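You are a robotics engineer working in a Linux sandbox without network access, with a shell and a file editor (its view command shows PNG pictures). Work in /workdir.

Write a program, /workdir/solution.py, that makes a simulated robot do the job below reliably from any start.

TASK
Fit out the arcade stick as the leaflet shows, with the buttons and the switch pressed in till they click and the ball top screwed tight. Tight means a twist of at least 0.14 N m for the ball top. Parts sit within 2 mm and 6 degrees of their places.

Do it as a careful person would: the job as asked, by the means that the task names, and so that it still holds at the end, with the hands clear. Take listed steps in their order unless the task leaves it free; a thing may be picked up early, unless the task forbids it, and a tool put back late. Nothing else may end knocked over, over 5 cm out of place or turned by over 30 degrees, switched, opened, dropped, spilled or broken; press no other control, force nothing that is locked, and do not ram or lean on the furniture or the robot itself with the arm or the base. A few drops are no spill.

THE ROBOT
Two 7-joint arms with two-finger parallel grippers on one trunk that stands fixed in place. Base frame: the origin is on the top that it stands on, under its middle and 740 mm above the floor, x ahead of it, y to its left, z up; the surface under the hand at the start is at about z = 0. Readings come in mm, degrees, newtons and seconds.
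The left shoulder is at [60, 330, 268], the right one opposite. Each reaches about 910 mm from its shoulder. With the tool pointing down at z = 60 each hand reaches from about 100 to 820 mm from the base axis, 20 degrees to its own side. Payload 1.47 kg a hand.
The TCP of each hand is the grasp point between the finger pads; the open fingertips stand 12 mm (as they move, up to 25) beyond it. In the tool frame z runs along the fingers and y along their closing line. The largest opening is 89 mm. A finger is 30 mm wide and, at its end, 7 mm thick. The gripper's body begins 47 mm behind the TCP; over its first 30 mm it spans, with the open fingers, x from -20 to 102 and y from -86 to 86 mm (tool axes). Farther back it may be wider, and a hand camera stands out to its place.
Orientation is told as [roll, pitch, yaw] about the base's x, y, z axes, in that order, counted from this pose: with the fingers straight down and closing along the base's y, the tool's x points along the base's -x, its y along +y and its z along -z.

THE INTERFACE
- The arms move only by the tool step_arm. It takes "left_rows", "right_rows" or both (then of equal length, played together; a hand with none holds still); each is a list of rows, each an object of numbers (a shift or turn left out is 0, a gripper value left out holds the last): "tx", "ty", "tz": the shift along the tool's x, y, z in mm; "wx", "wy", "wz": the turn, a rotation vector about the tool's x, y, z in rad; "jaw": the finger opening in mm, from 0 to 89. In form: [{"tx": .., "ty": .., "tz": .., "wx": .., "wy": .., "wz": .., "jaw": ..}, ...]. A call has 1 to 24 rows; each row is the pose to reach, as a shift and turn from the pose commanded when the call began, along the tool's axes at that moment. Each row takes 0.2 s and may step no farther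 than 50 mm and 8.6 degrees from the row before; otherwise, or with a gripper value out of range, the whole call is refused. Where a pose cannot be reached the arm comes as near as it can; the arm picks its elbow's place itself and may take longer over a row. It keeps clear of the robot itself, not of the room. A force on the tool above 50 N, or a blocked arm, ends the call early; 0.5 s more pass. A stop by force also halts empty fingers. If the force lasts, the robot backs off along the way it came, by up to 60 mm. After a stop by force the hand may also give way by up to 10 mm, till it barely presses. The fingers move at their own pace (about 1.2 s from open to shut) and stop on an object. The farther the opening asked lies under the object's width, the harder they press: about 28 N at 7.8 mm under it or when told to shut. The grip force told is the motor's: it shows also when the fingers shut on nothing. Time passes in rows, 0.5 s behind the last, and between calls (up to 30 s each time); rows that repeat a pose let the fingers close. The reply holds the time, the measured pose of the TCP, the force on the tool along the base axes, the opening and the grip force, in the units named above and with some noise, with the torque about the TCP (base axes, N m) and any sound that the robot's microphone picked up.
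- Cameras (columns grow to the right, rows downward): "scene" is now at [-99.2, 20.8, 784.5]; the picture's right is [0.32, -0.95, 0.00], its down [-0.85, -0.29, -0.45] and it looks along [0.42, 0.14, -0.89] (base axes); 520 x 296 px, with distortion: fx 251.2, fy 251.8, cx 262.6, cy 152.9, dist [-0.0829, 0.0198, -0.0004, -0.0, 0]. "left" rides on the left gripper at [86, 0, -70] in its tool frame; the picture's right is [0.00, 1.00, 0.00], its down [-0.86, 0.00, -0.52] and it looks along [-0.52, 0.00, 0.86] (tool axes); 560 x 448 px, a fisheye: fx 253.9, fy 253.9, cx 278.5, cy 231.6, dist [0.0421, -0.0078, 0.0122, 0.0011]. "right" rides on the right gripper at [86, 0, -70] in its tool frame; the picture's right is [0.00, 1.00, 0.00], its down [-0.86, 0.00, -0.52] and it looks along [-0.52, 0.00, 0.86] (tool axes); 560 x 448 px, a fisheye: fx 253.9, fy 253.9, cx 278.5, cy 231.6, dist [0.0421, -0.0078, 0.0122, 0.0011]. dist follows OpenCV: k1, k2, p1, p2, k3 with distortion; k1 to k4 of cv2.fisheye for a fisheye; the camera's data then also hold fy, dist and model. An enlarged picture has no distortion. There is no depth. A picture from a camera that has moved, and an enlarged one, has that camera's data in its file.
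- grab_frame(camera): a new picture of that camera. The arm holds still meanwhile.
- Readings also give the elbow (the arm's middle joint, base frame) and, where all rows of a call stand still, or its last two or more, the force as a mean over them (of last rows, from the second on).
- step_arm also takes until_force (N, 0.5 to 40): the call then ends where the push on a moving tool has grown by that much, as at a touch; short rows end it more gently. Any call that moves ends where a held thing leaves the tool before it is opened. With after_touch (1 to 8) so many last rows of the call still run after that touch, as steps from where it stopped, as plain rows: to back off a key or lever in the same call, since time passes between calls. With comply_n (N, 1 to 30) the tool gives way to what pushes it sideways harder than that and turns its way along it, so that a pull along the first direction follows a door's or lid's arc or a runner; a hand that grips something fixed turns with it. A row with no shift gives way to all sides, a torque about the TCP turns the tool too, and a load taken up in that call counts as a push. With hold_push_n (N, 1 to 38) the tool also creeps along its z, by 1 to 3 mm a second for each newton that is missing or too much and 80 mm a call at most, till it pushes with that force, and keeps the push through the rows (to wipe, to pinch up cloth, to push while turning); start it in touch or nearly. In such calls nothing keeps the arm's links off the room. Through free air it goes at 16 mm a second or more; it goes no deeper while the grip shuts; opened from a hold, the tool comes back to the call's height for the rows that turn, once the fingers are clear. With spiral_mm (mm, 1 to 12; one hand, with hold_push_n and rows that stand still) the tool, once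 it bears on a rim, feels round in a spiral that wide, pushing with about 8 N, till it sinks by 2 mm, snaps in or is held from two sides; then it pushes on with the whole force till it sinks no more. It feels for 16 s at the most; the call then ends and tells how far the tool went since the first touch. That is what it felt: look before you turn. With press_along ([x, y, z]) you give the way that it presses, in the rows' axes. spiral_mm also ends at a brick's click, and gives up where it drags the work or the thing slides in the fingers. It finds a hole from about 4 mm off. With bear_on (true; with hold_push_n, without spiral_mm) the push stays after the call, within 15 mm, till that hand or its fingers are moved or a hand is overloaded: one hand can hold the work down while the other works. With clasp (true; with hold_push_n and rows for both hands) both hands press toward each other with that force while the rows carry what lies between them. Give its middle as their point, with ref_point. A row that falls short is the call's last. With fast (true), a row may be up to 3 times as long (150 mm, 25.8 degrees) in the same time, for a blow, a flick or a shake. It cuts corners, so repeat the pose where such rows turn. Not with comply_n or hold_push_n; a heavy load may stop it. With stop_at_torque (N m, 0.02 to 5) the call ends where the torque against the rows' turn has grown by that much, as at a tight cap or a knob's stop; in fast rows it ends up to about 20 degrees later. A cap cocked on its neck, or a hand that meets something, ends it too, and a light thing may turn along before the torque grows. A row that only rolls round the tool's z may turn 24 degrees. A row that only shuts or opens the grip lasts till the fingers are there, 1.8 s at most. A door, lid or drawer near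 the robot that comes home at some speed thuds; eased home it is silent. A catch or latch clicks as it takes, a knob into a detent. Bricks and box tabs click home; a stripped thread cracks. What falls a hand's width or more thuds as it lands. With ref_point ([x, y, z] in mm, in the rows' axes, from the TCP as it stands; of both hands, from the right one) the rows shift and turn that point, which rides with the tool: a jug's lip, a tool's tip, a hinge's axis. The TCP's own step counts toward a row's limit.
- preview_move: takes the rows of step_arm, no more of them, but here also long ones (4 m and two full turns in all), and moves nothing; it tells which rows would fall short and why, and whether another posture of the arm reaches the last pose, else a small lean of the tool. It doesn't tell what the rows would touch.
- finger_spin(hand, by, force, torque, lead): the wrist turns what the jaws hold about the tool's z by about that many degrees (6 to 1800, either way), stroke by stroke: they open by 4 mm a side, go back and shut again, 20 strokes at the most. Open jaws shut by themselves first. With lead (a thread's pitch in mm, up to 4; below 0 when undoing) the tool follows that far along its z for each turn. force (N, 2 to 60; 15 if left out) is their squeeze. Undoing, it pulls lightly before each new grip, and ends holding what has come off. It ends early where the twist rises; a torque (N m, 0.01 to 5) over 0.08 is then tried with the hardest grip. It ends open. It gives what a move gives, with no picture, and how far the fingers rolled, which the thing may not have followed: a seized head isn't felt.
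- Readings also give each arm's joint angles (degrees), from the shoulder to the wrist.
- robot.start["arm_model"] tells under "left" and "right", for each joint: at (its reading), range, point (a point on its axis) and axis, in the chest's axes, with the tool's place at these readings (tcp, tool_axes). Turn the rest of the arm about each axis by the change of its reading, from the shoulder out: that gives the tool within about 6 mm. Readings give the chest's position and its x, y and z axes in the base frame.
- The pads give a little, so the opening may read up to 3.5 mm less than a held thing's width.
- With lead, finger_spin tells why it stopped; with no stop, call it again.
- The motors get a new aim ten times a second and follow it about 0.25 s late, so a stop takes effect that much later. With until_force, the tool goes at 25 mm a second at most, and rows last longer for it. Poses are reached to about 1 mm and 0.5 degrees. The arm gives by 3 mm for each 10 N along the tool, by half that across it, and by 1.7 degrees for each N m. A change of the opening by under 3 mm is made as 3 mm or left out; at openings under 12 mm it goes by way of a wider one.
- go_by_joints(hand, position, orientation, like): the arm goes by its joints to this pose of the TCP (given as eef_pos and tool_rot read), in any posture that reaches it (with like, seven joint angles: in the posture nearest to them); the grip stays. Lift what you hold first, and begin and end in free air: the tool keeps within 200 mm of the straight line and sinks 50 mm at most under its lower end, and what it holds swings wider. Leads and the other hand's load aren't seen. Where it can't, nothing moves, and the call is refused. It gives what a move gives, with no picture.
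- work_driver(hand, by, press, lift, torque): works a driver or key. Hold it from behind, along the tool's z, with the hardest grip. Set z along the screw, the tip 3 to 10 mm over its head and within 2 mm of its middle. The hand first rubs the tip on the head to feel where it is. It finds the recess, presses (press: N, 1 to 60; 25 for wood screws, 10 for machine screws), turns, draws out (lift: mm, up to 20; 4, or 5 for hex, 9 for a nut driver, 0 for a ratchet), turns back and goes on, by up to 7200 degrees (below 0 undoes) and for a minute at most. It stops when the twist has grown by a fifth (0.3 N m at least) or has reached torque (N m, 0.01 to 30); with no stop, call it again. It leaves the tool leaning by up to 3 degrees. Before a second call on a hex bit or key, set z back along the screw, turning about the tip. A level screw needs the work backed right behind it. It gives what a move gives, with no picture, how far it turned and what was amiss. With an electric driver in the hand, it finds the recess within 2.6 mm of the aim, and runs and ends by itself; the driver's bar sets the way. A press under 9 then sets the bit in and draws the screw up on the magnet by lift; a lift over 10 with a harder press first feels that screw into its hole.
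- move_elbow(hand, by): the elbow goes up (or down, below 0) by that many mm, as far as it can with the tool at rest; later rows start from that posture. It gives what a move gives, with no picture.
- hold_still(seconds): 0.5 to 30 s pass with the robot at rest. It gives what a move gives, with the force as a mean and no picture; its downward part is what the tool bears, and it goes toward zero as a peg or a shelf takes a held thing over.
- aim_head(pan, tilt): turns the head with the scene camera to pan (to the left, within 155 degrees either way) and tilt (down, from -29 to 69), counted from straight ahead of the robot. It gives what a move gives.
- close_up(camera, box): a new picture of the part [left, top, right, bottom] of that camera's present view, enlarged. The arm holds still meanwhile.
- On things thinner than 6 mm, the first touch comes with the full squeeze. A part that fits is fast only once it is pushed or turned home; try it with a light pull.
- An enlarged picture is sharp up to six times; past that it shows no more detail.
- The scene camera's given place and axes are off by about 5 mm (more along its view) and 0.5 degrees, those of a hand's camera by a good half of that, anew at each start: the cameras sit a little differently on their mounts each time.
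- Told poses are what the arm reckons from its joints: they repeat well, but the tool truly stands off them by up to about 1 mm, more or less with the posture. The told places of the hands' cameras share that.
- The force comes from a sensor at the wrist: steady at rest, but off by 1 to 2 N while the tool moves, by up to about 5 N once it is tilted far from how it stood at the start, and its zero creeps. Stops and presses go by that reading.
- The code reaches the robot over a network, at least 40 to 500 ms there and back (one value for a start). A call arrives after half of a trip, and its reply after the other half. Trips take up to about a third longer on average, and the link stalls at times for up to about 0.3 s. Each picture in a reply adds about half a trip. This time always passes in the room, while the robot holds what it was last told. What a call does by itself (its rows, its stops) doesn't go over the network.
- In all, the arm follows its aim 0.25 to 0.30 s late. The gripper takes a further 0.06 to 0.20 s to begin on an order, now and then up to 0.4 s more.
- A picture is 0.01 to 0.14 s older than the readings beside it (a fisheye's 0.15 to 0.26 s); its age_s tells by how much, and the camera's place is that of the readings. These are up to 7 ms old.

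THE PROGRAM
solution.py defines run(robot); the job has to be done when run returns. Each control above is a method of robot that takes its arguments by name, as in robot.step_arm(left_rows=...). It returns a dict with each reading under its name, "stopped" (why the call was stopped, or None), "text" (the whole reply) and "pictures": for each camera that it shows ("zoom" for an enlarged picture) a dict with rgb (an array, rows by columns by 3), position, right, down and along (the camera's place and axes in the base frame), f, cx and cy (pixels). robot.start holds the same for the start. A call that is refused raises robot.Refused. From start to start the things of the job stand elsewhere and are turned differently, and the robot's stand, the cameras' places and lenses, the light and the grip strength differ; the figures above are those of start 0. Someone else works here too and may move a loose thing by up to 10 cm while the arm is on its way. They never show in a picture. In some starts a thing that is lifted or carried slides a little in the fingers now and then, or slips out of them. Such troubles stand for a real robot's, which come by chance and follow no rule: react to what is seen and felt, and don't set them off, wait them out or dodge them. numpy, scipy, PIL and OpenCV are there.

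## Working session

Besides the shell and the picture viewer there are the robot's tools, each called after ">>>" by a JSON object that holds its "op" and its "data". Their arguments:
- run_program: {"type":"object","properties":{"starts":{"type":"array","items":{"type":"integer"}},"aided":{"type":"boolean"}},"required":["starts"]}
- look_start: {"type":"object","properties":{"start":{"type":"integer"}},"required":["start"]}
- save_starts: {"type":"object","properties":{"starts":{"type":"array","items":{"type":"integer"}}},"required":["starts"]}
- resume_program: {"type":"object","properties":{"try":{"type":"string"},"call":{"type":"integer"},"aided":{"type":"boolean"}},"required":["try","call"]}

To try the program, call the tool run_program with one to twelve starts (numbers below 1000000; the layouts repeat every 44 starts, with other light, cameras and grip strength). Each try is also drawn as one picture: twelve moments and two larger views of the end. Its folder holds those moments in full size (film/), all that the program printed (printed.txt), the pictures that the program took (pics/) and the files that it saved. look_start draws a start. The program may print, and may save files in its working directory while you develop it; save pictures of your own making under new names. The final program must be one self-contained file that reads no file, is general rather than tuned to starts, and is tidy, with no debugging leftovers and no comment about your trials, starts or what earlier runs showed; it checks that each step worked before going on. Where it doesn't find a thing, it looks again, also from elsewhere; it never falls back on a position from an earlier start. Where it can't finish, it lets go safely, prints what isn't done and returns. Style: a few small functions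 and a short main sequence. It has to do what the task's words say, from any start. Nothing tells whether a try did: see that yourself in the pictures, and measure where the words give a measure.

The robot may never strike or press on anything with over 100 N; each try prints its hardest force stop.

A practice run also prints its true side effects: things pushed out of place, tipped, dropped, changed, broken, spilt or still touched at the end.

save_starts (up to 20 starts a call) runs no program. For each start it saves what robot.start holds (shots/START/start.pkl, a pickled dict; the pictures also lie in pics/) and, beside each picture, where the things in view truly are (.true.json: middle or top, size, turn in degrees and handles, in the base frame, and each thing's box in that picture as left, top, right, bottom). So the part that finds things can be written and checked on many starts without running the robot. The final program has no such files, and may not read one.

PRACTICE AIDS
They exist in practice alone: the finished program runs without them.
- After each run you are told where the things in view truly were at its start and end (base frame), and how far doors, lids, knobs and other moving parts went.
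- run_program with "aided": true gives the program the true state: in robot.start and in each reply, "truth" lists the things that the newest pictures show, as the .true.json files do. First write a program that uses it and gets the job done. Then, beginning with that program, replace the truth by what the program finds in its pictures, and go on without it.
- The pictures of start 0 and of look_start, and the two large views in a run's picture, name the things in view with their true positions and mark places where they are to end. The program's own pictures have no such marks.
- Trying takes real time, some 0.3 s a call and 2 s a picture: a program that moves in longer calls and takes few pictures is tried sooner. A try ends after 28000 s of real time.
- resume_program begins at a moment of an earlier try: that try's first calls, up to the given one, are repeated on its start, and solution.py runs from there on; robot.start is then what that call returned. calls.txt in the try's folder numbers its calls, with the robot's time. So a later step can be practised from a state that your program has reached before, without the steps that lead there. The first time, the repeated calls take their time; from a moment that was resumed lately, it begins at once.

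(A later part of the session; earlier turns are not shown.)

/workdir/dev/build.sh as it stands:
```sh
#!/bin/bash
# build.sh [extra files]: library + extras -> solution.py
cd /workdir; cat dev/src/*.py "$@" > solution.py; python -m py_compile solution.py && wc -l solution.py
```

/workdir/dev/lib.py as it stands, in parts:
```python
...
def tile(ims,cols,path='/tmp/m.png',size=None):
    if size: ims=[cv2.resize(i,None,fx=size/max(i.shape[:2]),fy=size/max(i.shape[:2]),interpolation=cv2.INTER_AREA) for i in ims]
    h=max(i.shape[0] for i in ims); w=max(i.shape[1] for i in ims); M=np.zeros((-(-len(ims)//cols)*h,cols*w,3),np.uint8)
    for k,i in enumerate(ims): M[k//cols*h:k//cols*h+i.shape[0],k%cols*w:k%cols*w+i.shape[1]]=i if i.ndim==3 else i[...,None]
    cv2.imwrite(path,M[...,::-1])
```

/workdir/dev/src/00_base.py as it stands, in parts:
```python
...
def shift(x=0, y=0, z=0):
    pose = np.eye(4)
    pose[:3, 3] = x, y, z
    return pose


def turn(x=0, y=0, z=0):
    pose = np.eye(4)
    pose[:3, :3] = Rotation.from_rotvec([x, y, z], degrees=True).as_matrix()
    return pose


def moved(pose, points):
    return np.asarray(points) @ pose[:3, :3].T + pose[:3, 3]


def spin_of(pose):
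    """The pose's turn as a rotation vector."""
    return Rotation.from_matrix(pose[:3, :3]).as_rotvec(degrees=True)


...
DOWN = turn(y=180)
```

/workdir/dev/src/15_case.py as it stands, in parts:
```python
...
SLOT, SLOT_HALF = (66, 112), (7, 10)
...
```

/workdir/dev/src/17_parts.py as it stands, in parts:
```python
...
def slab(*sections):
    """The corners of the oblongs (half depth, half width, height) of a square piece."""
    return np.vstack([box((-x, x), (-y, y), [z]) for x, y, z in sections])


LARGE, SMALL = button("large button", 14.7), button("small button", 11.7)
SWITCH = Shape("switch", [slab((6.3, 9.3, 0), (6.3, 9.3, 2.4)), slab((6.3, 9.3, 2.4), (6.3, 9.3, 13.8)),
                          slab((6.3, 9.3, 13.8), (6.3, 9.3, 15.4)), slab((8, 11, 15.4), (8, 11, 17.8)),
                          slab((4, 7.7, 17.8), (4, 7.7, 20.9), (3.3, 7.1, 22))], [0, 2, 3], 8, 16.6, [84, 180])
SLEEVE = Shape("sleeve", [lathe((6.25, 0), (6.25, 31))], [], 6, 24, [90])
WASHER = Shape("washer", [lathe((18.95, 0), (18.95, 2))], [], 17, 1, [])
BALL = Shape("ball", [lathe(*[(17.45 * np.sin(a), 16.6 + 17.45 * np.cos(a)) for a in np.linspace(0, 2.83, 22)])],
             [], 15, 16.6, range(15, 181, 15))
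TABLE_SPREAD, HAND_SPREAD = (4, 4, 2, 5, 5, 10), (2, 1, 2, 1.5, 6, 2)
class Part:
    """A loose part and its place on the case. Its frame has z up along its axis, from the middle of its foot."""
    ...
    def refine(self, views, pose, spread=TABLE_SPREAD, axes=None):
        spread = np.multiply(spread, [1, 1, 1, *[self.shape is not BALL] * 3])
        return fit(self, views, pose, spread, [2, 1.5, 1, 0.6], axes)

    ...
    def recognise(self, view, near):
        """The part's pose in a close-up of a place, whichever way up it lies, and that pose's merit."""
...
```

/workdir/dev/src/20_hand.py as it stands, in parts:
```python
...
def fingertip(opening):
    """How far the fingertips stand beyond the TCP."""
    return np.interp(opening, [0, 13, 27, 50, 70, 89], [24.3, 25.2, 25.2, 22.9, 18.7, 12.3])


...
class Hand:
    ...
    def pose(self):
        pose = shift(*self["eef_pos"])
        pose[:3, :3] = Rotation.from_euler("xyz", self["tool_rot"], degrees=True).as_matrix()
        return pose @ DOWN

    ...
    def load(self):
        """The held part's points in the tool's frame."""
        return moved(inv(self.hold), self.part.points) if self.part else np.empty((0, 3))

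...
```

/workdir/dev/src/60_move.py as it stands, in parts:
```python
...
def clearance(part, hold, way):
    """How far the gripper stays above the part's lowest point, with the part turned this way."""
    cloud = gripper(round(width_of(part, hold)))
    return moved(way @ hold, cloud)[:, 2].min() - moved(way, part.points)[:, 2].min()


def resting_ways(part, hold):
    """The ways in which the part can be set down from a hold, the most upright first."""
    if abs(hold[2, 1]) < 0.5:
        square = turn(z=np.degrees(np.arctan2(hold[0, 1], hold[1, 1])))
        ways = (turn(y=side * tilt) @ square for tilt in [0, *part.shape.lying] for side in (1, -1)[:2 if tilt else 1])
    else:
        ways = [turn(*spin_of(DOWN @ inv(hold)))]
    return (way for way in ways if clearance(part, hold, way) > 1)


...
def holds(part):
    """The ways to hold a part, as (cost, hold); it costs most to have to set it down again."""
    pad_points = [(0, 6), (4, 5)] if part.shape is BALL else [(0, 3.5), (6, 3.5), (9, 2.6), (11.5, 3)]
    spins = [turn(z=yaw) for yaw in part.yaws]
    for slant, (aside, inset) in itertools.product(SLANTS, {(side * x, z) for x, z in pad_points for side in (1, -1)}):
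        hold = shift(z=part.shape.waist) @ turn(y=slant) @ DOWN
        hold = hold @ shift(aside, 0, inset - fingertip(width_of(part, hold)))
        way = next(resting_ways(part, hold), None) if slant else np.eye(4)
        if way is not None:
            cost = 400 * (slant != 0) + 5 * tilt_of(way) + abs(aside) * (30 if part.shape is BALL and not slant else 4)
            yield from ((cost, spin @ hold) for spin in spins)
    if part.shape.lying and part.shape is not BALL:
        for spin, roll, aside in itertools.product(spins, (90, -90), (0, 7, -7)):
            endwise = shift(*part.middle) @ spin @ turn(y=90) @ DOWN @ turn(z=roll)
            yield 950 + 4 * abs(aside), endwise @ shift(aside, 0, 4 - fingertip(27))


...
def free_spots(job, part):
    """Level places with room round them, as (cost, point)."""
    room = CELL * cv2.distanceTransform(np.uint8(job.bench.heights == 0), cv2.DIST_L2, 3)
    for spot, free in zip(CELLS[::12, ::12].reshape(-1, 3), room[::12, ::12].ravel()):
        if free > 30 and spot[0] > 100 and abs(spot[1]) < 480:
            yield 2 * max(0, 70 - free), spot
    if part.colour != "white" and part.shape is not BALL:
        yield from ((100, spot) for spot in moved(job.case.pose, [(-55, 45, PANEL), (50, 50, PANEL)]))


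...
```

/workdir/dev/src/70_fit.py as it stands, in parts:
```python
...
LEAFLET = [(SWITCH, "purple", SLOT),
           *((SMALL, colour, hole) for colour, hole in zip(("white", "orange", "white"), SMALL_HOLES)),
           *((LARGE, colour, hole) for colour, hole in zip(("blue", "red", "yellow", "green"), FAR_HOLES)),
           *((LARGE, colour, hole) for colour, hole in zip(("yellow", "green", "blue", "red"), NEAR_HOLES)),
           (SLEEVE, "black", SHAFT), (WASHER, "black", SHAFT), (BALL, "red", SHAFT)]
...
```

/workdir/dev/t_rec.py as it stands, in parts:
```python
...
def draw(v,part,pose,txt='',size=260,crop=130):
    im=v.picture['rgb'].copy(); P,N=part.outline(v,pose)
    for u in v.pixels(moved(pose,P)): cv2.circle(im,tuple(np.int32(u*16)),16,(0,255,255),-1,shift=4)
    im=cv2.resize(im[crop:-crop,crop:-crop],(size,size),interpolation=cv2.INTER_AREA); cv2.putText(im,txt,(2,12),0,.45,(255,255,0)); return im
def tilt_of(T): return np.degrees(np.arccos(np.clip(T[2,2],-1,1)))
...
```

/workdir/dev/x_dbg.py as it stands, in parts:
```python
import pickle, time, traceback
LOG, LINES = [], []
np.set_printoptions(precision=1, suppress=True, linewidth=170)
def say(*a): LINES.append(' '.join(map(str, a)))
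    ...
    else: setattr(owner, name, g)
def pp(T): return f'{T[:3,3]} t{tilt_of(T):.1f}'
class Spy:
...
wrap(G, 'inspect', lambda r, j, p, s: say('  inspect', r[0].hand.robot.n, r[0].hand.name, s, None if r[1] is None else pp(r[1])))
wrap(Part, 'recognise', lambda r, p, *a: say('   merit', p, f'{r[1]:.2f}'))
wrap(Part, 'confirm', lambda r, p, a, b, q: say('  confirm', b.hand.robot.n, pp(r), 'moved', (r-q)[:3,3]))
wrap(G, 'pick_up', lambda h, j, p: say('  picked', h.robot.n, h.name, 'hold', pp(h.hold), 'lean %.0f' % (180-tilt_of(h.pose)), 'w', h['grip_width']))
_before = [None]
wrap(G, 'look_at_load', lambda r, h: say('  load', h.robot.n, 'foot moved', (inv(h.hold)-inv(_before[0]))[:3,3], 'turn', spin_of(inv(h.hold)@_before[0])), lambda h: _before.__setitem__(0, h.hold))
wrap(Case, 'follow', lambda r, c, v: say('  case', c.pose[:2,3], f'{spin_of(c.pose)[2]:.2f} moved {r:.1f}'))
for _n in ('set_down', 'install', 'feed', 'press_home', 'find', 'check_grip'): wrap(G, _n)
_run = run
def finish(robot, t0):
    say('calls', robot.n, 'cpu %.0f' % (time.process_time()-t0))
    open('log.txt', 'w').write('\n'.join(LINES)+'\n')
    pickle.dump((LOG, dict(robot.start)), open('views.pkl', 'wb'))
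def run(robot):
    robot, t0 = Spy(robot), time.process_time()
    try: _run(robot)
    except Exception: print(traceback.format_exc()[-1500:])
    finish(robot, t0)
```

View /tmp/m.png

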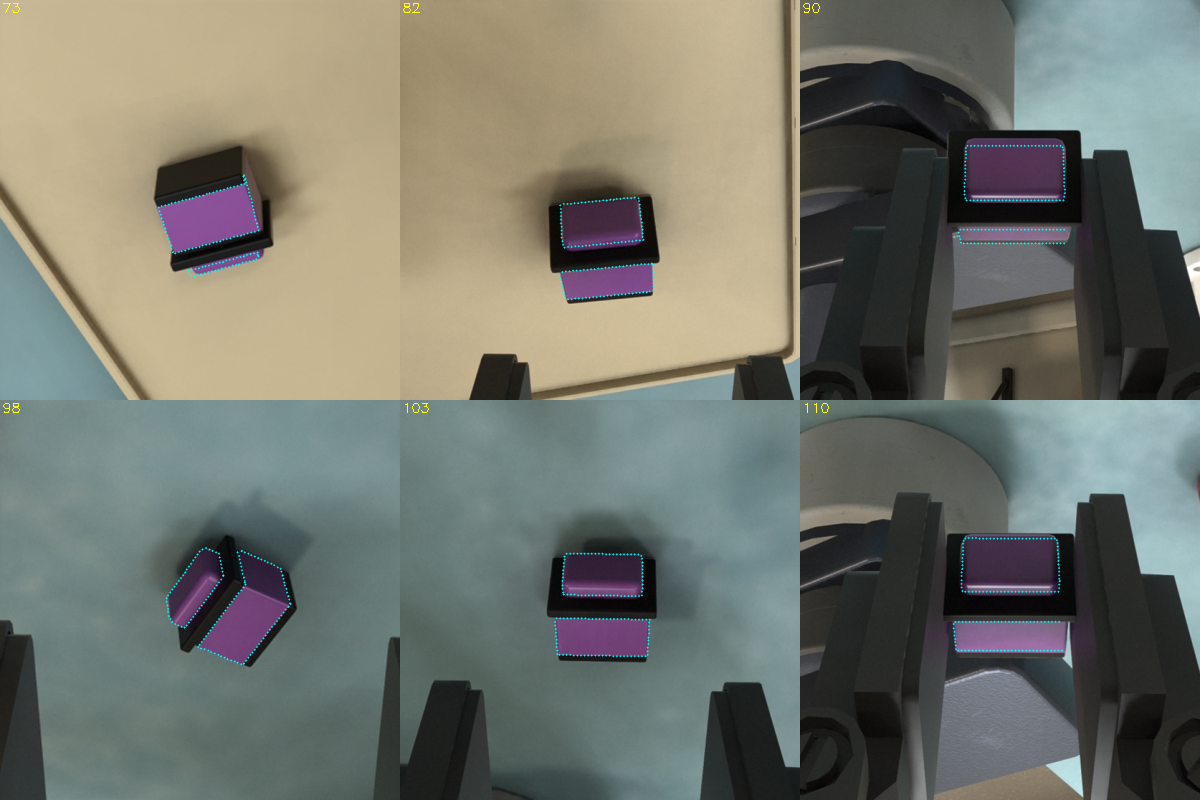

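```bash
cd /workdir; cat dev/t_dims.py | head -60; cat > dev/t_b.py <<'E'
exec(open('/workdir/dev/t_rec.py').read().split("if __name__")[0])
p=Part(SWITCH,'purple',SLOT)
for cost,hold in sorted(holds(p),key=lambda x:x[0]):
    if abs(hold[1,1]-1)<.01: 
        print(cost, 'slant %.0f'%(180-tilt_of(hold)), hold[:3,0], moved(inv(hold),(0,0,16.6)), 'clear lying %.1f %.1f'%(clearance(p,hold,turn(y=84)),clearance(p,hold,turn(y=-84))), 'up %.1f'%clearance(p,hold,np.eye(4))) if cost<800 else None
E
python dev/t_b.py
```

```text
exec(open('/workdir/dev/t_rec.py').read().split("if __name__")[0])
from scipy.optimize import least_squares
def btn(d,r):
    ch,chr_,ra,rb,dr,bz0,bz1,br,bc,bcr,pr,pz,pr2,pz2=d
    r=r+dr
    return [lathe((r-chr_,0),(r,ch),(r,ra)),lathe((r,ra),(r,rb)),lathe((r,rb),(r,bz0)),lathe((r+br,bz0),(r+br,bc),(r+br-bcr,bz1)),lathe((r-pr,bz1),(r-pr,pz),(r-pr2,pz2),(r/3,27))]
def sw(d,r):
    x,y,z1,z2,z3,z4,bx,by,rx,ry,rz,rc,rz2=d; x=6.3; bx=8
    B=lambda x,y,*zs: box((-x,x),(-y,y),zs)
    return [B(x,y,0,z1),B(x,y,z1,z2),B(x,y,z2,z3),B(bx,by,z3,z4),np.vstack([B(rx,ry-rc,z4,rz),B(rx-rc,ry,z4,rz),B(rx-rc,ry-rc,rz2)])]
which=sys.argv[1]
make,d0,pat={'btn':(btn,[1.8,1.3,6.2,7.2,0,18.5,22,1.7,21,1,2.6,25.3,4.5,26.4],'arcade'),'sw':(sw,[6.3,9.3,2.5,14.2,16,18,8,11,4.2,7.9,21,1,22],'rocker'),
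   'sl':(lambda d,r:[lathe((d[0],0),(d[0],d[1]))],[6.5,31],'sleeve'),'wa':(lambda d,r:[lathe((d[0],0),(d[0],d[1]))],[19,2],'washer'),
   'ba':(lambda d,r:[lathe(*[(d[0]*np.sin(a),15.5+d[0]*np.cos(a)) for a in np.linspace(0,2.66,21)])],[17.5],'ball')}[which]
d0=np.array(d0,float); items=[]
for n in (4,16,17,10):
    H,V,c=prep(f'runs/017_start{n}/views.pkl'); G={}
    for v in V:
        if v.tag[0]=='part' and pat in v.tag[2]: G.setdefault(v.tag[1],[]).append(v)
    TR=pickle.load(open(f'runs/017_start{n}/views.pkl','rb'))[1]['truth']
    for k,vs in G.items():
        if len(vs)<2 or (which=='btn' and k%3 and vs[0].tag[4]<10): continue
        p=part_of(vs[0]); P=vs[0].tag[3]; r=14.8 if p.shape is LARGE else 11.8; tl=vs[0].tag[4]
        p.shape=p.shape._replace(pieces=make(d0,r)); best=None
        t=[t for t in TR if np.allclose(t.get('centre',[0,0,0]),P)][0]
        if tl==0 or which=='ba': cands=[shift(P[0],P[1],t['foot_top_z'][0] if tl==0 else P[2]-15.5)]; sp=[3,3,.4,0,0,0]
        elif tl<10: continue
        else: cands=[shift(*P)@turn(z=y)@turn(y=tl)@shift(*-p.middle) for y in range(0,360,10)]; sp=[3,3,2,2,2,10]
        if len(cands)>1:
            M=[p.mask(v) for v in vs]; cands=sorted(cands,key=lambda J:-sum(p.match(v,m,J)[0] for v,m in zip(vs,M)))[:3]
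        J,sh=max((fit(p,vs,J,sp,[2,1.5,1,.6]) for J in cands),key=lambda r:r[1]); items.append([p,vs,J,sp,r]); print(n,p,tl,'%.2f %.1f'%(sh,tilt_of(J)),moved(J,p.middle)-P)
d=d0.copy()
for it,reach in enumerate((1,.8,.6,.5)):
    rows=[]
    for I in items:
        p,vs,J,sp,r=I; p.shape=p.shape._replace(pieces=make(d,r)); J,sh=fit(p,vs,J,sp,[reach,reach]); I[2]=J; A=[];B=[];b=[]
        for v in vs:
            pts,N=p.outline(v,J); u=v.pixels(moved(J,pts)); sc=v.scale(J[:3,3]); e,g=trace(v,p.mask(v),u,N,reach*sc); pts,N,u,e=pts[g],N[g],u[g],e[g]
            allp=np.vstack(p.shape.pieces); D=norm(pts[:,None]-allp,axis=2)
            # each point lies between two model corners
            i=D.argmin(1); seg=allp[None]-allp[i][:,None]; L=norm(seg,axis=2)+1e-9; off=D+D[np.arange(len(i)),i][:,None]-L+1e-5*L; off[L<1e-6]=9; j=off.argmin(1); w=np.clip(D[np.arange(len(i)),i]/L[np.arange(len(i)),j],0,1)[:,None]
            cols=[]
            for k in range(len(d)):
                q=np.vstack(make(d+.05*np.eye(len(d))[k],r))-allp; cols.append(((v.pixels(moved(J,pts+q[i]*(1-w)+q[j]*w))-u)*N).sum(1)/sc/.05)
            A.append(np.array(cols).T); b.append(((e-u)*N).sum(1)/sc); m=moved(J,p.middle)
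            B.append(np.array([((v.pixels(moved(shift(*m)@twist(.05*np.eye(6)[k]*sp)@shift(*-m)@J,pts))-u)*N).sum(1)/sc/.05 for k in range(6)]).T)
        A,B,b=np.vstack(A),np.vstack(B),np.concatenate(b); W=np.sqrt(1/(1+(4*b/reach)**2))*10; A,B,b=A*W[:,None],B*W[:,None],b*W
        K=np.linalg.solve(B.T@B+np.eye(6)*10,B.T); rows.append((A.T@A-A.T@B@K@A,A.T@b-A.T@B@K@b,sh))
    Hs=sum(r[0] for r in rows)+np.eye(len(d))*30; d=d+np.linalg.solve(Hs,sum(r[1] for r in rows)); print(d,np.mean([r[2] for r in rows]))
print([round(tilt_of(I[2]),1) for I in items])
tile([draw(v,I[0],I[2],size=380) for I in items for v in I[1][:2]][:8],4)
0.0 slant 0 [-1.  0. -0.] [-0.   0.  21.7] clear lying -41.9 -88.2 up 13.1
24.0 slant 0 [-1.  0. -0.] [ 6.   0.  21.7] clear lying -47.9 -82.2 up 13.1
24.0 slant 0 [-1.  0. -0.] [-6.   0.  21.7] clear lying -35.9 -94.1 up 13.1
36.0 slant 0 [-1.  0. -0.] [ 9.   0.  22.6] clear lying -50.8 -79.1 up 14.0
36.0 slant 0 [-1.  0. -0.] [-9.   0.  22.6] clear lying -32.9 -97.0 up 14.0
46.0 slant 0 [-1.  0. -0.] [-11.5   0.   22.2] clear lying -30.4 -99.6 up 13.6
46.0 slant 0 [-1.  0. -0.] [11.5  0.  22.2] clear lying -53.3 -76.7 up 13.6
400.0 slant 15 [-0.97  0.    0.26] [-0.   0.  21.7] clear lying -80.2 -64.4 up 9.3
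400.0 slant 15 [-0.97  0.   -0.26] [ 0.   0.  21.7] clear lying -9.8 -112.9 up 9.3
400.0 slant 30 [-0.87  0.    0.5 ] [-0.   0.  21.7] clear lying -155.2 -35.7 up 6.1
400.0 slant 30 [-0.87  0.   -0.5 ] [ 0.   0.  21.7] clear lying -6.1 -155.2 up 6.1
400.0 slant 35 [-0.82  0.    0.57] [ 0.   0.  21.7] clear lying -178.0 -25.3 up 5.1
400.0 slant 35 [-0.82  0.   -0.57] [ 0.   0.  21.7] clear lying -5.5 -178.0 up 5.1
400.0 slant 45 [-0.71  0.    0.71] [ 0.   0.  21.7] clear lying -219.2 -4.1 up 3.5
400.0 slant 60 [-0.5   0.    0.87] [-0.   0.  21.7] clear lying -267.6 -1.2 up 1.9
424.0 slant 15 [-0.97  0.    0.26] [ 6.   0.  21.7] clear lying -86.1 -58.8 up 7.8
424.0 slant 15 [-0.97  0.    0.26] [-6.   0.  21.7] clear lying -74.3 -70.0 up 10.9
424.0 slant 15 [-0.97  0.   -0.26] [ 6.   0.  21.7] clear lying -15.4 -107.0 up 10.9
424.0 slant 15 [-0.97  0.   -0.26] [-6.   0.  21.7] clear lying -4.2 -118.8 up 7.8
424.0 slant 30 [-0.87  0.    0.5 ] [ 6.   0.  21.7] clear lying -160.7 -30.8 up 3.1
424.0 slant 30 [-0.87  0.    0.5 ] [-6.   0.  21.7] clear lying -149.8 -40.5 up 9.1
424.0 slant 30 [-0.87  0.   -0.5 ] [ 6.   0.  21.7] clear lying -11.0 -149.8 up 9.1
424.0 slant 30 [-0.87  0.   -0.5 ] [-6.   0.  21.7] clear lying -1.3 -160.7 up 3.1
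424.0 slant 35 [-0.82  0.    0.57] [ 6.   0.  21.7] clear lying -183.3 -20.8 up 1.7
424.0 slant 35 [-0.82  0.    0.57] [-6.   0.  21.7] clear lying -172.8 -29.9 up 8.6
424.0 slant 35 [-0.82  0.   -0.57] [ 6.   0.  21.7] clear lying -10.1 -172.8 up 8.6
424.0 slant 35 [-0.82  0.   -0.57] [-6.   0.  21.7] clear lying -1.0 -183.3 up 1.7
424.0 slant 45 [-0.71  0.    0.71] [-6.   0.  21.7] clear lying -214.5 -7.9 up 7.8
424.0 slant 60 [-0.5   0.    0.87] [-6.   0.  21.7] clear lying -264.1 -3.7 up 7.1
436.0 slant 15 [-0.97  0.    0.26] [ 9.   0.  22.6] clear lying -89.2 -55.7 up 7.9
436.0 slant 15 [-0.97  0.    0.26] [-9.   0.  22.6] clear lying -71.4 -72.5 up 12.5
436.0 slant 15 [-0.97  0.   -0.26] [ 9.   0.  22.6] clear lying -17.9 -104.1 up 12.5
436.0 slant 15 [-0.97  0.   -0.26] [-9.   0.  22.6] clear lying -1.0 -121.9 up 7.9
436.0 slant 30 [-0.87  0.    0.5 ] [ 9.   0.  22.6] clear lying -163.8 -27.9 up 2.3
436.0 slant 30 [-0.87  0.    0.5 ] [-9.   0.  22.6] clear lying -147.4 -42.4 up 11.3
436.0 slant 30 [-0.87  0.   -0.5 ] [ 9.   0.  22.6] clear lying -12.9 -147.4 up 11.3
436.0 slant 30 [-0.87  0.   -0.5 ] [-9.   0.  22.6] clear lying 1.7 -163.8 up 2.3
436.0 slant 35 [-0.82  0.    0.57] [-9.   0.  22.6] clear lying -170.6 -31.5 up 11.0
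436.0 slant 35 [-0.82  0.   -0.57] [ 9.   0.  22.6] clear lying -11.7 -170.6 up 11.0
436.0 slant 45 [-0.71  0.    0.71] [-9.   0.  22.6] clear lying -212.7 -9.0 up 10.5
436.0 slant 60 [-0.5   0.    0.87] [-9.   0.  22.6] clear lying -263.0 -4.1 up 10.1
446.0 slant 15 [-0.97  0.    0.26] [-11.5   0.   22.2] clear lying -68.9 -74.9 up 12.8
446.0 slant 15 [-0.97  0.    0.26] [11.5  0.  22.2] clear lying -91.6 -53.5 up 6.8
446.0 slant 15 [-0.97  0.   -0.26] [-11.5   0.   22.2] clear lying 1.1 -124.3 up 6.8
446.0 slant 15 [-0.97  0.   -0.26] [11.5  0.  22.2] clear lying -20.3 -101.6 up 12.8
446.0 slant 30 [-0.87  0.    0.5 ] [-11.5   0.   22.2] clear lying -144.9 -44.7 up 12.3
446.0 slant 30 [-0.87  0.   -0.5 ] [11.5  0.  22.2] clear lying -15.1 -144.9 up 12.3
446.0 slant 35 [-0.82  0.    0.57] [-11.5   0.   22.2] clear lying -168.2 -33.7 up 12.1
446.0 slant 35 [-0.82  0.   -0.57] [11.5  0.  22.2] clear lying -13.9 -168.2 up 12.1
446.0 slant 45 [-0.71  0.    0.71] [-11.5   0.   22.2] clear lying -210.5 -10.9 up 12.0
446.0 slant 60 [-0.5   0.    0.87] [-11.5   0.   22.2] clear lying -261.2 -5.4 up 12.1
```

```bash
cd /workdir; cat > dev/t_a.py <<'E'
exec(open('/workdir/dev/t_rec.py').read().split("if __name__")[0])
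H,V,s=load('runs/018_start3/views.pkl')
B={v.tag[1]:v for v in V}
for n in (73,82,98,103,163): print(n,[t for t in B[n].x['truth'] if 'rocker' in t['name']])
def sw(x,y,rx,ry,z1=2.4,z2=13.8,z3=15.4,z4=17.8,z5=20.9,z6=22):
    return [slab((x,y,0),(x,y,z1)),slab((x,y,z1),(x,y,z2)),slab((x,y,z2),(x,y,z3)),slab((8,11,z3),(8,11,z4)),slab((rx,ry,z4),(rx,ry,z5),(rx-.7,ry-.6,z6))]
for d in [(6.3,9.3,4,7.7),(6.5,9.5,4,8),(6.5,9.5,4.3,8),(6.5,9.5,4.5,8),(6.5,9.5,4.5,8,2.4,14,16,18,21,22)]:
    p=Part(SWITCH._replace(pieces=sw(*d)),'purple',SLOT); SW0=SWITCH; globals()['SWITCH']=p.shape; p.yaws=range(0,360,90)
    print(d); ims=[]
    for a,b in ((98,103),(118,123),(236,246)):
        r=[p.recognise(B[k],np.array([104,80,0] if a<200 else [79,-1,0])) for k in (a,b)]
        J,sh=p.refine([B[a],B[b]],r[0][0])
        print('  ',moved(J,p.middle),'%.2f t%.1f'%(sh,tilt_of(J)),*['| %s %.2f'%(moved(q,p.middle)-moved(J,p.middle),m) for q,m in r])
        ims+=[draw(B[k],p,J,str(k),400,130) for k in (a,b)]
    for k in (90,110,130):
        v=B[k]; e=v.tool@inv(v.x['hold']); q,sh=p.refine([v],e,HAND_SPREAD,v.tool); print('   hand',(inv(v.tool)@(q-e))[:3,3],'%.2f'%sh)
tile(ims,3)
E
python dev/t_a.py
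```

```text
73 [{'name': 'rocker switch', 'centre': [292.0, -334.0, 12.0], 'size': [22.0, 16.0, 22.0], 'yaw': 78.0, 'tilt': 84, 'foot_top_z': [2.0, 21.0]}]
82 [{'name': 'rocker switch', 'centre': [292.0, -334.0, 12.0], 'size': [22.0, 16.0, 22.0], 'yaw': 78.0, 'tilt': 84, 'foot_top_z': [2.0, 21.0]}]
98 [{'name': 'rocker switch', 'centre': [102.0, 76.0, 8.0], 'size': [22.0, 16.0, 22.0], 'yaw': 149.0, 'tilt': 84, 'foot_top_z': [-2.0, 17.0]}]
103 [{'name': 'rocker switch', 'centre': [102.0, 76.0, 8.0], 'size': [22.0, 16.0, 22.0], 'yaw': 149.0, 'tilt': 84, 'foot_top_z': [-2.0, 17.0]}]
163 [{'name': 'rocker switch', 'centre': [101.0, 76.0, 8.0], 'size': [22.0, 16.0, 22.0], 'yaw': 149.0, 'tilt': 84, 'foot_top_z': [-2.0, 17.0]}]
(6.3, 9.3, 4, 7.7)
   [102.1   77.33   8.57] 0.76 t83.5 | [1.52 0.11 1.81] 0.93 | [1.27 2.41 3.13] 0.82
   [101.45  76.64   8.23] 0.81 t83.6 | [1.58 0.16 2.15] 0.93 | [1.78 2.71 3.59] 0.83
   [79.92 -2.91 10.01] 0.48 t83.6 | [ 0.    0.17 -0.21] 0.84 | [-0.58  5.69  2.13] 0.66
   hand [ 3.93  0.13 -3.41] 0.94
   hand [ 3.71  0.6  -3.86] 0.72
   hand [ 3.63  0.49 -4.23] 0.74
(6.5, 9.5, 4, 8)
   [102.03  77.49   8.48] 0.80 t83.0 | [-1.1  -0.14 -1.79] 0.89 | [-0.24 -0.15 -0.14] 0.77
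   [101.45  76.75   8.13] 0.83 t83.0 | [-0.88 -0.04 -1.16] 0.92 | [0.16 0.13 0.21] 0.74
   [79.82 -0.9   7.42] 0.66 t82.3 | [ 0.17  1.22 -1.65] 0.82 | [-0.6   1.02  0.97] 0.64
   hand [ 3.84  0.47 -2.97] 0.84
   hand [ 4.32  0.77 -4.06] 0.66
   hand [ 4.29  0.63 -4.46] 0.67
(6.5, 9.5, 4.3, 8)
   [102.05  77.49   8.53] 0.86 t83.0 | [-1.23 -0.15 -1.98] 0.93 | [-0.21 -0.07 -0.08] 0.83
   [101.44  76.74   8.11] 0.89 t83.1 | [-1.33 -0.08 -1.68] 0.93 | [0.23 0.26 0.37] 0.85
   [79.8  -0.93  7.34] 0.66 t82.9 | [ 0.15  0.98 -1.32] 0.82 | [-0.56  0.4   0.13] 0.64
   hand [ 0.9   0.14 -0.02] 0.74
   hand [ 2.03  0.52 -2.05] 0.67
   hand [ 2.01  0.52 -2.45] 0.69
(6.5, 9.5, 4.5, 8)
   [102.04  77.48   8.53] 0.90 t83.2 | [-1.34 -0.15 -2.13] 0.92 | [-0.24 -0.11 -0.16] 0.95
   [101.42  76.71   8.09] 0.89 t83.3 | [-1.41 -0.09 -1.81] 0.94 | [0.21 0.23 0.32] 0.95
   [79.78 -0.97  7.27] 0.72 t83.4 | [ 0.14  0.81 -1.08] 0.82 | [-0.54  0.76  0.63] 0.74
   hand [ 1.34  0.03 -0.35] 0.78
   hand [ 0.17  0.36 -0.43] 0.75
   hand [ 0.49  0.32 -1.12] 0.73
(6.5, 9.5, 4.5, 8, 2.4, 14, 16, 18, 21, 22)
   [102.01  77.42   8.47] 0.85 t82.1 | [-1.56 -0.11 -2.41] 0.91 | [-0.01  0.24  0.38] 0.82
   [101.44  76.71   8.13] 0.86 t82.1 | [-1.53 -0.07 -1.99] 0.93 | [0.33 0.43 0.63] 0.81
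   [79.71 -0.99  7.28] 0.69 t82.8 | [ 0.17  1.34 -1.86] 0.83 | [-0.43  1.05  1.03] 0.77
   hand [ 1.82  0.12 -0.76] 0.80
   hand [ 2.63  0.56 -2.39] 0.83
   hand [ 2.73  0.47 -2.9 ] 0.86
```

View /tmp/m.png

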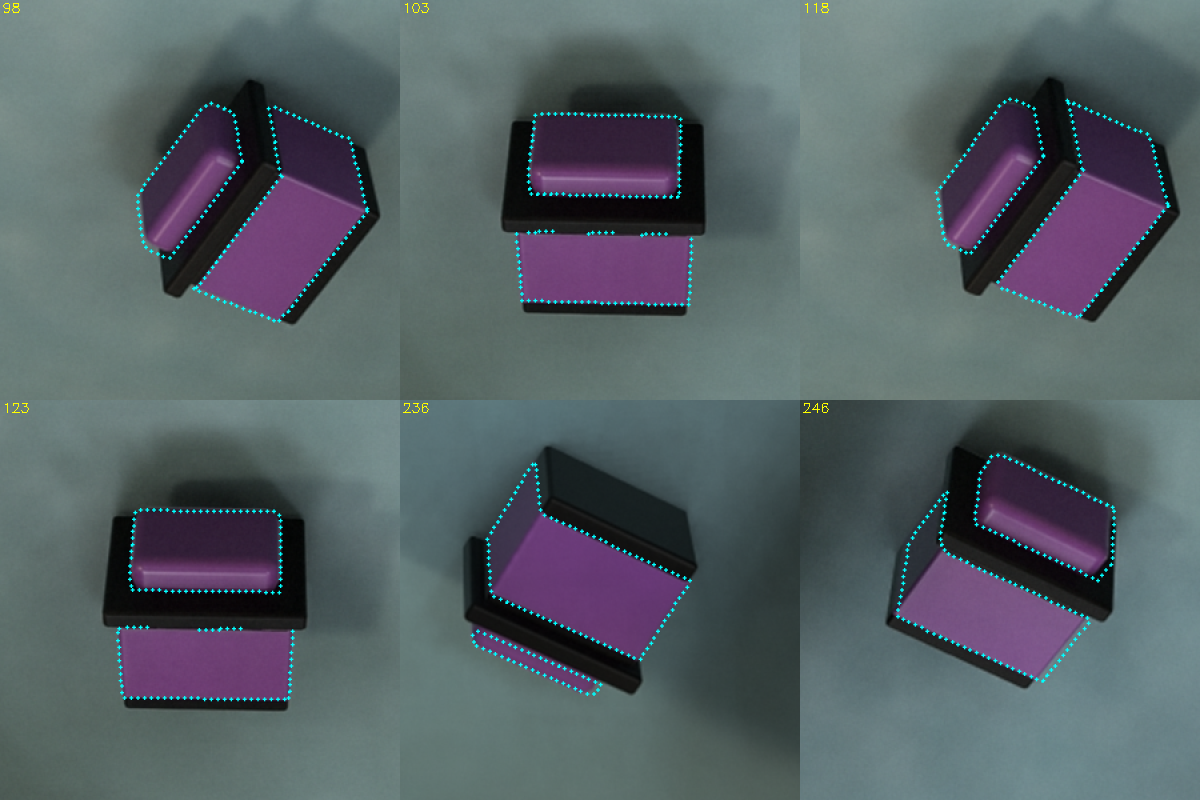

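```bash
cd /workdir; sed -i 's/for d in \[.*\]:/for d in [(6.3,9.3,4.5,8),(6.4,9.4,4.5,8),(6.3,9.4,4.5,8,2.4,13.8,15.5,17.8),(6.3,9.3,4.5,8,2.4,13.8,15.5,18),(6.3,9.3,4.5,8,2.5,13.8,15.4,17.8,21.2,22)]:/' dev/t_a.py; python dev/t_a.py | tail -n +6
```

```text
(6.3, 9.3, 4.5, 8)
   [102.09  77.36   8.61] 0.86 t83.7 | [ 0.22 -0.07 -0.03] 0.88 | [0.32 0.93 1.18] 0.93
   [101.36  76.61   8.11] 0.87 t84.0 | [0.59 0.04 0.81] 0.84 | [0.83 1.22 1.65] 0.94
   [79.85 -2.84  9.69] 0.47 t84.7 | [ 0.04 -0.22  0.26] 0.80 | [-0.44  5.29  2.03] 0.68
   hand [ 1.13 -0.25 -0.49] 0.78
   hand [ 0.08  0.04 -0.67] 0.78
   hand [ 0.18 -0.01 -1.18] 0.76
(6.4, 9.4, 4.5, 8)
   [102.06  77.39   8.53] 0.90 t83.4 | [-0.42 -0.07 -0.86] 0.87 | [0.04 0.42 0.53] 0.95
   [101.35  76.67   8.08] 0.88 t83.6 | [-0.22 -0.02 -0.31] 0.88 | [0.58 0.74 1.04] 0.95
   [79.77 -0.98  7.32] 0.70 t83.7 | [ 0.13 -0.74  0.9 ] 0.83 | [-0.44  2.25  2.69] 0.73
   hand [ 1.21 -0.1  -0.4 ] 0.78
   hand [ 0.13  0.21 -0.56] 0.75
   hand [ 0.36  0.15 -1.17] 0.73
(6.3, 9.4, 4.5, 8, 2.4, 13.8, 15.5, 17.8)
   [102.11  77.38   8.63] 0.89 t83.5 | [ 0.03 -0.01 -0.17] 0.86 | [0.04 0.53 0.64] 0.94
   [101.42  76.68   8.25] 0.86 t83.7 | [0.19 0.02 0.3 ] 0.86 | [0.54 0.78 1.04] 0.93
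   [79.76 -1.01  7.41] 0.67 t83.8 | [ 0.13 -0.98  1.18] 0.82 | [-0.47  1.58  1.77] 0.71
   hand [ 1.29 -0.1  -0.65] 0.79
   hand [ 0.22  0.22 -0.77] 0.78
   hand [ 0.3   0.12 -1.26] 0.79
(6.3, 9.3, 4.5, 8, 2.4, 13.8, 15.5, 18)
   [102.08  77.34   8.61] 0.88 t83.3 | [ 0.33 -0.03  0.11] 0.88 | [0.32 0.92 1.17] 0.94
   [101.39  76.63   8.18] 0.89 t83.5 | [0.43 0.02 0.55] 0.88 | [0.87 1.25 1.71] 0.93
   [79.85 -2.98  9.87] 0.46 t84.8 | [ 0.02 -0.3   0.36] 0.81 | [-0.46  4.64  0.84] 0.72
   hand [ 1.19 -0.23 -0.57] 0.78
   hand [ 0.43  0.09 -0.95] 0.66
   hand [ 0.71  0.07 -1.62] 0.64
(6.3, 9.3, 4.5, 8, 2.5, 13.8, 15.4, 17.8, 21.2, 22)
   [102.11  77.31   8.67] 0.87 t84.0 | [ 0.75 -0.03  0.73] 0.86 | [0.23 0.88 1.06] 0.94
   [101.34  76.53   8.11] 0.88 t84.4 | [0.98 0.09 1.36] 0.88 | [0.88 1.3  1.76] 0.93
   [79.84 -2.8   9.64] 0.46 t84.3 | [ 0.03 -0.61  0.77] 0.80 | [0.   5.55 2.9 ] 0.75
   hand [ 0.67 -0.31 -0.03] 0.79
   hand [-0.07  0.05 -0.62] 0.75
   hand [ 0.01 -0.02 -1.12] 0.75
```

```bash
cd /workdir; python - <<'E'
import re
def sub(f,a,b):
    s=open(f).read(); assert a in s,(f,a); open(f,'w').write(s.replace(a,b))
f='dev/src/17_parts.py'
s=open(f).read(); s=s.replace('6.3, 9.3','6.4, 9.4').replace('slab((4, 7.7, 17.8), (4, 7.7, 20.9), (3.3, 7.1, 22))','slab((4.5, 8, 17.8), (4.5, 8, 21), (3.8, 7.4, 22))'); open(f,'w').write(s)
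f='dev/src/60_move.py'
sub(f,'''    pad_points = [(0, 6), (4, 5)] if part.shape is BALL else [(0, 3.5), (6, 3.5), (9, 2.6), (11.5, 3)]
''','''    pad_points = [(0, 6), (4, 5)] if part.shape is BALL else [(0, 3.5), (6, 3.5), (9, 2.6), (11.5, 3)]
    pad_points += [(5.5, -0.5)] * (part.shape is SWITCH)
''')
sub(f,'''        way = next(resting_ways(part, hold), None) if slant else np.eye(4)
        if way is not None:''','''        way = next(resting_ways(part, hold), None)
        if way is not None and (slant or inset > 0):''')
sub(f,'''        for spin, roll, aside in itertools.product(spins, (90, -90), (0, 7, -7)):
            endwise = shift(*part.middle) @ spin @ turn(y=90) @ DOWN @ turn(z=roll)
            yield 950 + 4 * abs(aside), endwise @ shift(aside, 0, 4 - fingertip(27))''','''        for spin, roll, aside in itertools.product(range(0, 360, 15), (90, -90), (0, 7, -7)):
            endwise = shift(*part.middle) @ turn(z=spin) @ turn(y=90) @ DOWN @ turn(z=roll)
            yield 950 + 4 * abs(aside), endwise @ shift(aside, 0, 3 - fingertip(27))''')
sub(f,'''        ways = [turn(*spin_of(DOWN @ inv(hold)))]
''','''        ways = sorted((turn(y=part.shape.lying[0]) @ turn(z=yaw) for yaw in part.yaws), key=lambda way: -tilt_of(way @ hold))
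''')
sub(f,'spot[0] > 100','spot[0] > 130')
E
cat > dev/x_cfg.py <<'E'

CFG = {}
E
python - <<'E'
import pickle
d={}
for n in range(20):
    s=pickle.load(open(f'/workdir/shots/{n}/start.pkl','rb')); d[round(s['left_eef_pos'][0])+1000*round(s['right_eef_pos'][1])]=n
print(d)
open('/workdir/dev/x_ids.py','w').write(f'\nIDS = {d}\n')
E
python - <<'E'
f='/workdir/dev/x_dbg.py'
s=open(f).read()
s=s.replace("LOG, LINES = [], []","LOG, LINES, POSES = [], [], []")
s=s.replace("lambda r, p, *a: say('   merit', p, f'{r[1]:.2f}'))","lambda r, p, *a: (say('   merit', p, f'{r[1]:.2f}'), mark(p, r[0], 'rec %.2f' % r[1])))")
s=s.replace("lambda r, p, a, b, q: say('  confirm', b.hand.robot.n, pp(r), 'moved', (r-q)[:3,3]))","lambda r, p, a, b, q: (say('  confirm', b.hand.robot.n, pp(r), 'moved', (r-q)[:3,3], 'err', err(b.hand.robot, p, r)), mark(p, r, 'conf')))")
s=s.replace("lambda r, h: say('  load', h.robot.n, 'foot moved', (inv(h.hold)-inv(_before[0]))[:3,3], 'turn', spin_of(inv(h.hold)@_before[0])), lambda","lambda r, h: (say('  load', h.robot.n, 'foot moved', (inv(h.hold)-inv(_before[0]))[:3,3], 'turn', spin_of(inv(h.hold)@_before[0]), 'err', err(h.robot, h.part, h.pose@inv(h.hold))), mark(h.part, h.pose@inv(h.hold), 'load')), lambda")
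s=s.replace("def pp(T)","""def mark(p, pose, tag): POSES.append((len(LOG)-1, p.shape.name, p.colour, pose, tag))
def err(robot, p, pose):
    m = moved(pose, p.middle); c = [t for t in robot.truth if 'centre' in t]
    if not c: return ''
    t = min(c, key=lambda t: norm(m-t['centre'])); return f"{m-t['centre']} tilt {t.get('tilt', 0)}"
def pp(T)""")
s=s.replace("pickle.dump((LOG, dict(robot.start))","pickle.dump((LOG, dict(robot.start), POSES)")
s=s.replace("""    try: _run(robot)""","""    n = IDS.get(round(robot.start['left_eef_pos'][0])+1000*round(robot.start['right_eef_pos'][1]))
    if n in CFG: LEAFLET[:] = [LEAFLET[i] for i in CFG[n]] + LEAFLET[:0]
    try: _run(robot)""")
s=s.replace("say('calls', robot.n, 'cpu %.0f' % (time.process_time()-t0))","say('calls', robot.n, 'cpu %.0f' % (time.process_time()-t0), 'wall %.0f' % (time.time()-T0))")
s=s.replace("_run = run","_run, T0 = run, time.time()")
open(f,'w').write(s)
E
cat > dev/t_log.py <<'E'
# t_log.py run [from] [to] [pattern]: overlays of the fits made in a debug run
exec(open('/workdir/dev/t_rec.py').read().split("if __name__")[0])
path=glob.glob(f'/workdir/runs/{sys.argv[1]}*/views.pkl')[0]
H,V,s=load(path); POSES=pickle.load(open(path,'rb'))[2]
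a,b=int(sys.argv[2]),int(sys.argv[3]); pat=sys.argv[4] if len(sys.argv)>4 else ''
NAMES={x.name:x for x in (LARGE,SMALL,SWITCH,SLEEVE,WASHER,BALL)}
ims=[]
for i,v in enumerate(V):
    n=v.tag[1]
    if not a<=n<=b: continue
    v.hand.mount=v.x['mount']; marks=[m for m in POSES if m[0]==i]
    if pat and not any(pat in m[4] for m in marks): continue
    if marks and marks[0][3] is not None:
        m=marks[0]; ims.append(draw(v,Part(NAMES[m[1]],m[2],None),m[3],f'{n} {m[4]}',400,1))
    else:
        im=cv2.resize(v.picture['rgb'],None,fx=400/560,fy=400/560,interpolation=cv2.INTER_AREA); cv2.putText(im,str(n),(2,12),0,.45,(255,255,0)); ims.append(im)
ims=ims[:20]; tile(ims,3 if len(ims)<=6 else 4 if len(ims)<=12 else 5,size=400 if len(ims)<=6 else 320 if len(ims)<=12 else 270); print(len(ims))
E
python dev/t_b.py | awk '$(NF-2)>1 || $(NF-3)>1' ; cat > dev/x_cfg.py <<'E'

CFG = {3: [0,1,2,4], 9: [12,13,14]}
E
dev/build.sh dev/x_ids.py dev/x_cfg.py dev/x_dbg.py
```

```text
{-80629: 0, -262628: 1, -376612: 2, -508538: 3, -117443: 4, -128590: 5, -5578: 6, -172606: 7, 77069: 8, -164634: 9, -302612: 10, -154573: 11, -119630: 12, -206572: 13, -268542: 14, -657610: 15, -436538: 16, -178565: 17, -431539: 18, -269491: 19}
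422.0 slant 35 [-0.82  0.   -0.57] [-5.5  0.  25.7] clear lying 1.3 -184.7 up 5.3
422.0 slant 45 [-0.71  0.    0.71] [ 5.5  0.  25.7] clear lying -225.9 2.5 up 2.5
436.0 slant 30 [-0.87  0.   -0.5 ] [-9.   0.  22.6] clear lying 1.7 -163.8 up 2.3
446.0 slant 15 [-0.97  0.   -0.26] [-11.5   0.   22.2] clear lying 1.2 -124.3 up 6.8
1260 solution.py
```

>>> {"op": "run_program", "data": {"starts": [3,9], "aided": true}}

```text
start 3: the program ran to its end; ended at 1558 s after 994 calls; force stops 0; side effects: none; picture: runs/019_start3/film.png
truly, at the start (base frame, mm): shaft sleeve middle [246.0, 167.0, 20.0], turned 11.0 degrees; dust washer middle [308.0, 128.0, 13.0], turned 90.0 degrees; large arcade button middle [366.0, -438.0, 14.0], turned 46.0 degrees; large arcade button middle [128.0, -54.0, 14.0], turned -58.0 degrees; large arcade button middle [488.0, -255.0, 14.0], turned 117.0 degrees; large arcade button middle [54.0, 169.0, 14.0], turned 34.0 degrees; large arcade button middle [474.0, -82.0, 14.0], turned 89.0 degrees; large arcade button middle [177.0, -154.0, 14.0], turned 41.0 degrees; large arcade button middle [158.0, 7.0, 14.0], turned -143.0 degrees; large arcade button middle [270.0, -420.0, 14.0], turned 140.0 degrees; small arcade button middle [516.0, -424.0, 14.0], turned -76.0 degrees; small arcade button middle [142.0, 139.0, 14.0], turned -150.0 degrees; small arcade button middle [431.0, -372.0, 18.0], turned 40.0 degrees; rocker switch middle [292.0, -334.0, 12.0], turned 78.0 degrees; ball top middle [504.0, 198.0, 17.0], turned 110.0 degrees; leaflet middle [624.0, -73.0, 133.0], turned -89.0 degrees
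truly, at the end (base frame, mm): dust washer middle [308.0, 128.0, 13.0], turned 90.0 degrees; large arcade button middle [366.0, -438.0, 14.0], turned 46.0 degrees; large arcade button middle [128.0, -54.0, 14.0], turned -58.0 degrees; large arcade button middle [488.0, -255.0, 14.0], turned 117.0 degrees; large arcade button middle [54.0, 169.0, 14.0], turned 34.0 degrees; large arcade button middle [474.0, -82.0, 14.0], turned 89.0 degrees; large arcade button middle [177.0, -154.0, 14.0], turned 41.0 degrees; large arcade button middle [346.0, -82.0, 50.0], turned 133.0 degrees; large arcade button middle [270.0, -420.0, 14.0], turned 140.0 degrees; small arcade button middle [408.0, -104.0, 50.0], turned -41.0 degrees; small arcade button middle [408.0, -142.0, 50.0], turned 116.0 degrees; small arcade button middle [431.0, -372.0, 18.0], turned 40.0 degrees; rocker switch middle [406.0, 32.0, 51.0], turned 90.0 degrees; ball top middle [504.0, 198.0, 17.0], turned 110.0 degrees; arcade stick case middle [340.0, -80.0, 46.0], turned -90.0 degrees; leaflet middle [624.0, -73.0, 133.0], turned -89.0 degrees
the blue large button: it is nowhere to be seen
the blue large button: it is nowhere to be seen
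the blue large button: it is nowhere to be seen
the blue large button: it is nowhere to be seen
the blue large button: it is nowhere to be seen
the blue large button: it is nowhere to be seen
the blue large button: it is nowhere to be seen
The stick is fitted out.

start 9: the program ran to its end; ended at 767 s after 457 calls; force stops 0; side effects: none; picture: runs/019_start9/film.png
truly, at the start (base frame, mm): shaft sleeve middle [645.0, 251.0, 16.0], turned 178.0 degrees; dust washer middle [344.0, 224.0, 13.0], turned 88.0 degrees; large arcade button middle [513.0, -293.0, 14.0], turned -114.0 degrees; large arcade button middle [293.0, 369.0, 14.0], turned 109.0 degrees; large arcade button middle [206.0, 51.0, 14.0], turned 42.0 degrees; large arcade button middle [196.0, 187.0, 14.0], turned 7.0 degrees; large arcade button middle [439.0, -337.0, 14.0], turned 8.0 degrees; large arcade button middle [237.0, -305.0, 14.0], turned -82.0 degrees; large arcade button middle [370.0, 301.0, 18.0], turned -66.0 degrees; large arcade button middle [477.0, -94.0, 14.0], turned -65.0 degrees; small arcade button middle [471.0, -2.0, 14.0], turned 104.0 degrees; small arcade button middle [220.0, 277.0, 14.0], turned 12.0 degrees; small arcade button middle [433.0, -201.0, 18.0], turned 144.0 degrees; rocker switch middle [149.0, 11.0, 8.0], turned 82.0 degrees; ball top middle [475.0, 110.0, 17.0], turned -149.0 degrees; kitting tray middle [352.0, -225.0, 4.0], turned -90.0 degrees
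truly, at the end (base frame, mm): shaft sleeve middle [328.0, 108.0, 68.0], turned -36.0 degrees; dust washer middle [344.0, 224.0, 13.0], turned 88.0 degrees; large arcade button middle [513.0, -293.0, 14.0], turned -114.0 degrees; large arcade button middle [293.0, 369.0, 14.0], turned 109.0 degrees; large arcade button middle [206.0, 51.0, 14.0], turned 42.0 degrees; large arcade button middle [196.0, 187.0, 14.0], turned 7.0 degrees; large arcade button middle [237.0, -305.0, 14.0], turned -82.0 degrees; large arcade button middle [370.0, 301.0, 18.0], turned -66.0 degrees; large arcade button middle [477.0, -94.0, 14.0], turned -65.0 degrees; small arcade button middle [471.0, -2.0, 14.0], turned 104.0 degrees; small arcade button middle [220.0, 277.0, 14.0], turned 12.0 degrees; small arcade button middle [433.0, -201.0, 18.0], turned 144.0 degrees; rocker switch middle [149.0, 11.0, 8.0], turned 82.0 degrees; ball top middle [475.0, 110.0, 17.0], turned -149.0 degrees; kitting tray middle [352.0, -225.0, 4.0], turned -90.0 degrees; arcade stick case middle [340.0, 20.0, 46.0], turned -90.0 degrees
the black sleeve: it is not as it first seemed
the black sleeve: it is not as it first seemed
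the black washer: no hand gets there
the black washer: no hand gets there
the black washer: no hand gets there
the black washer: no hand gets there
the black washer: no hand gets there
the black washer: no hand gets there
the black washer: it is nowhere to be seen
the black washer: it is nowhere to be seen
Not done: the black washer, the red ball
```

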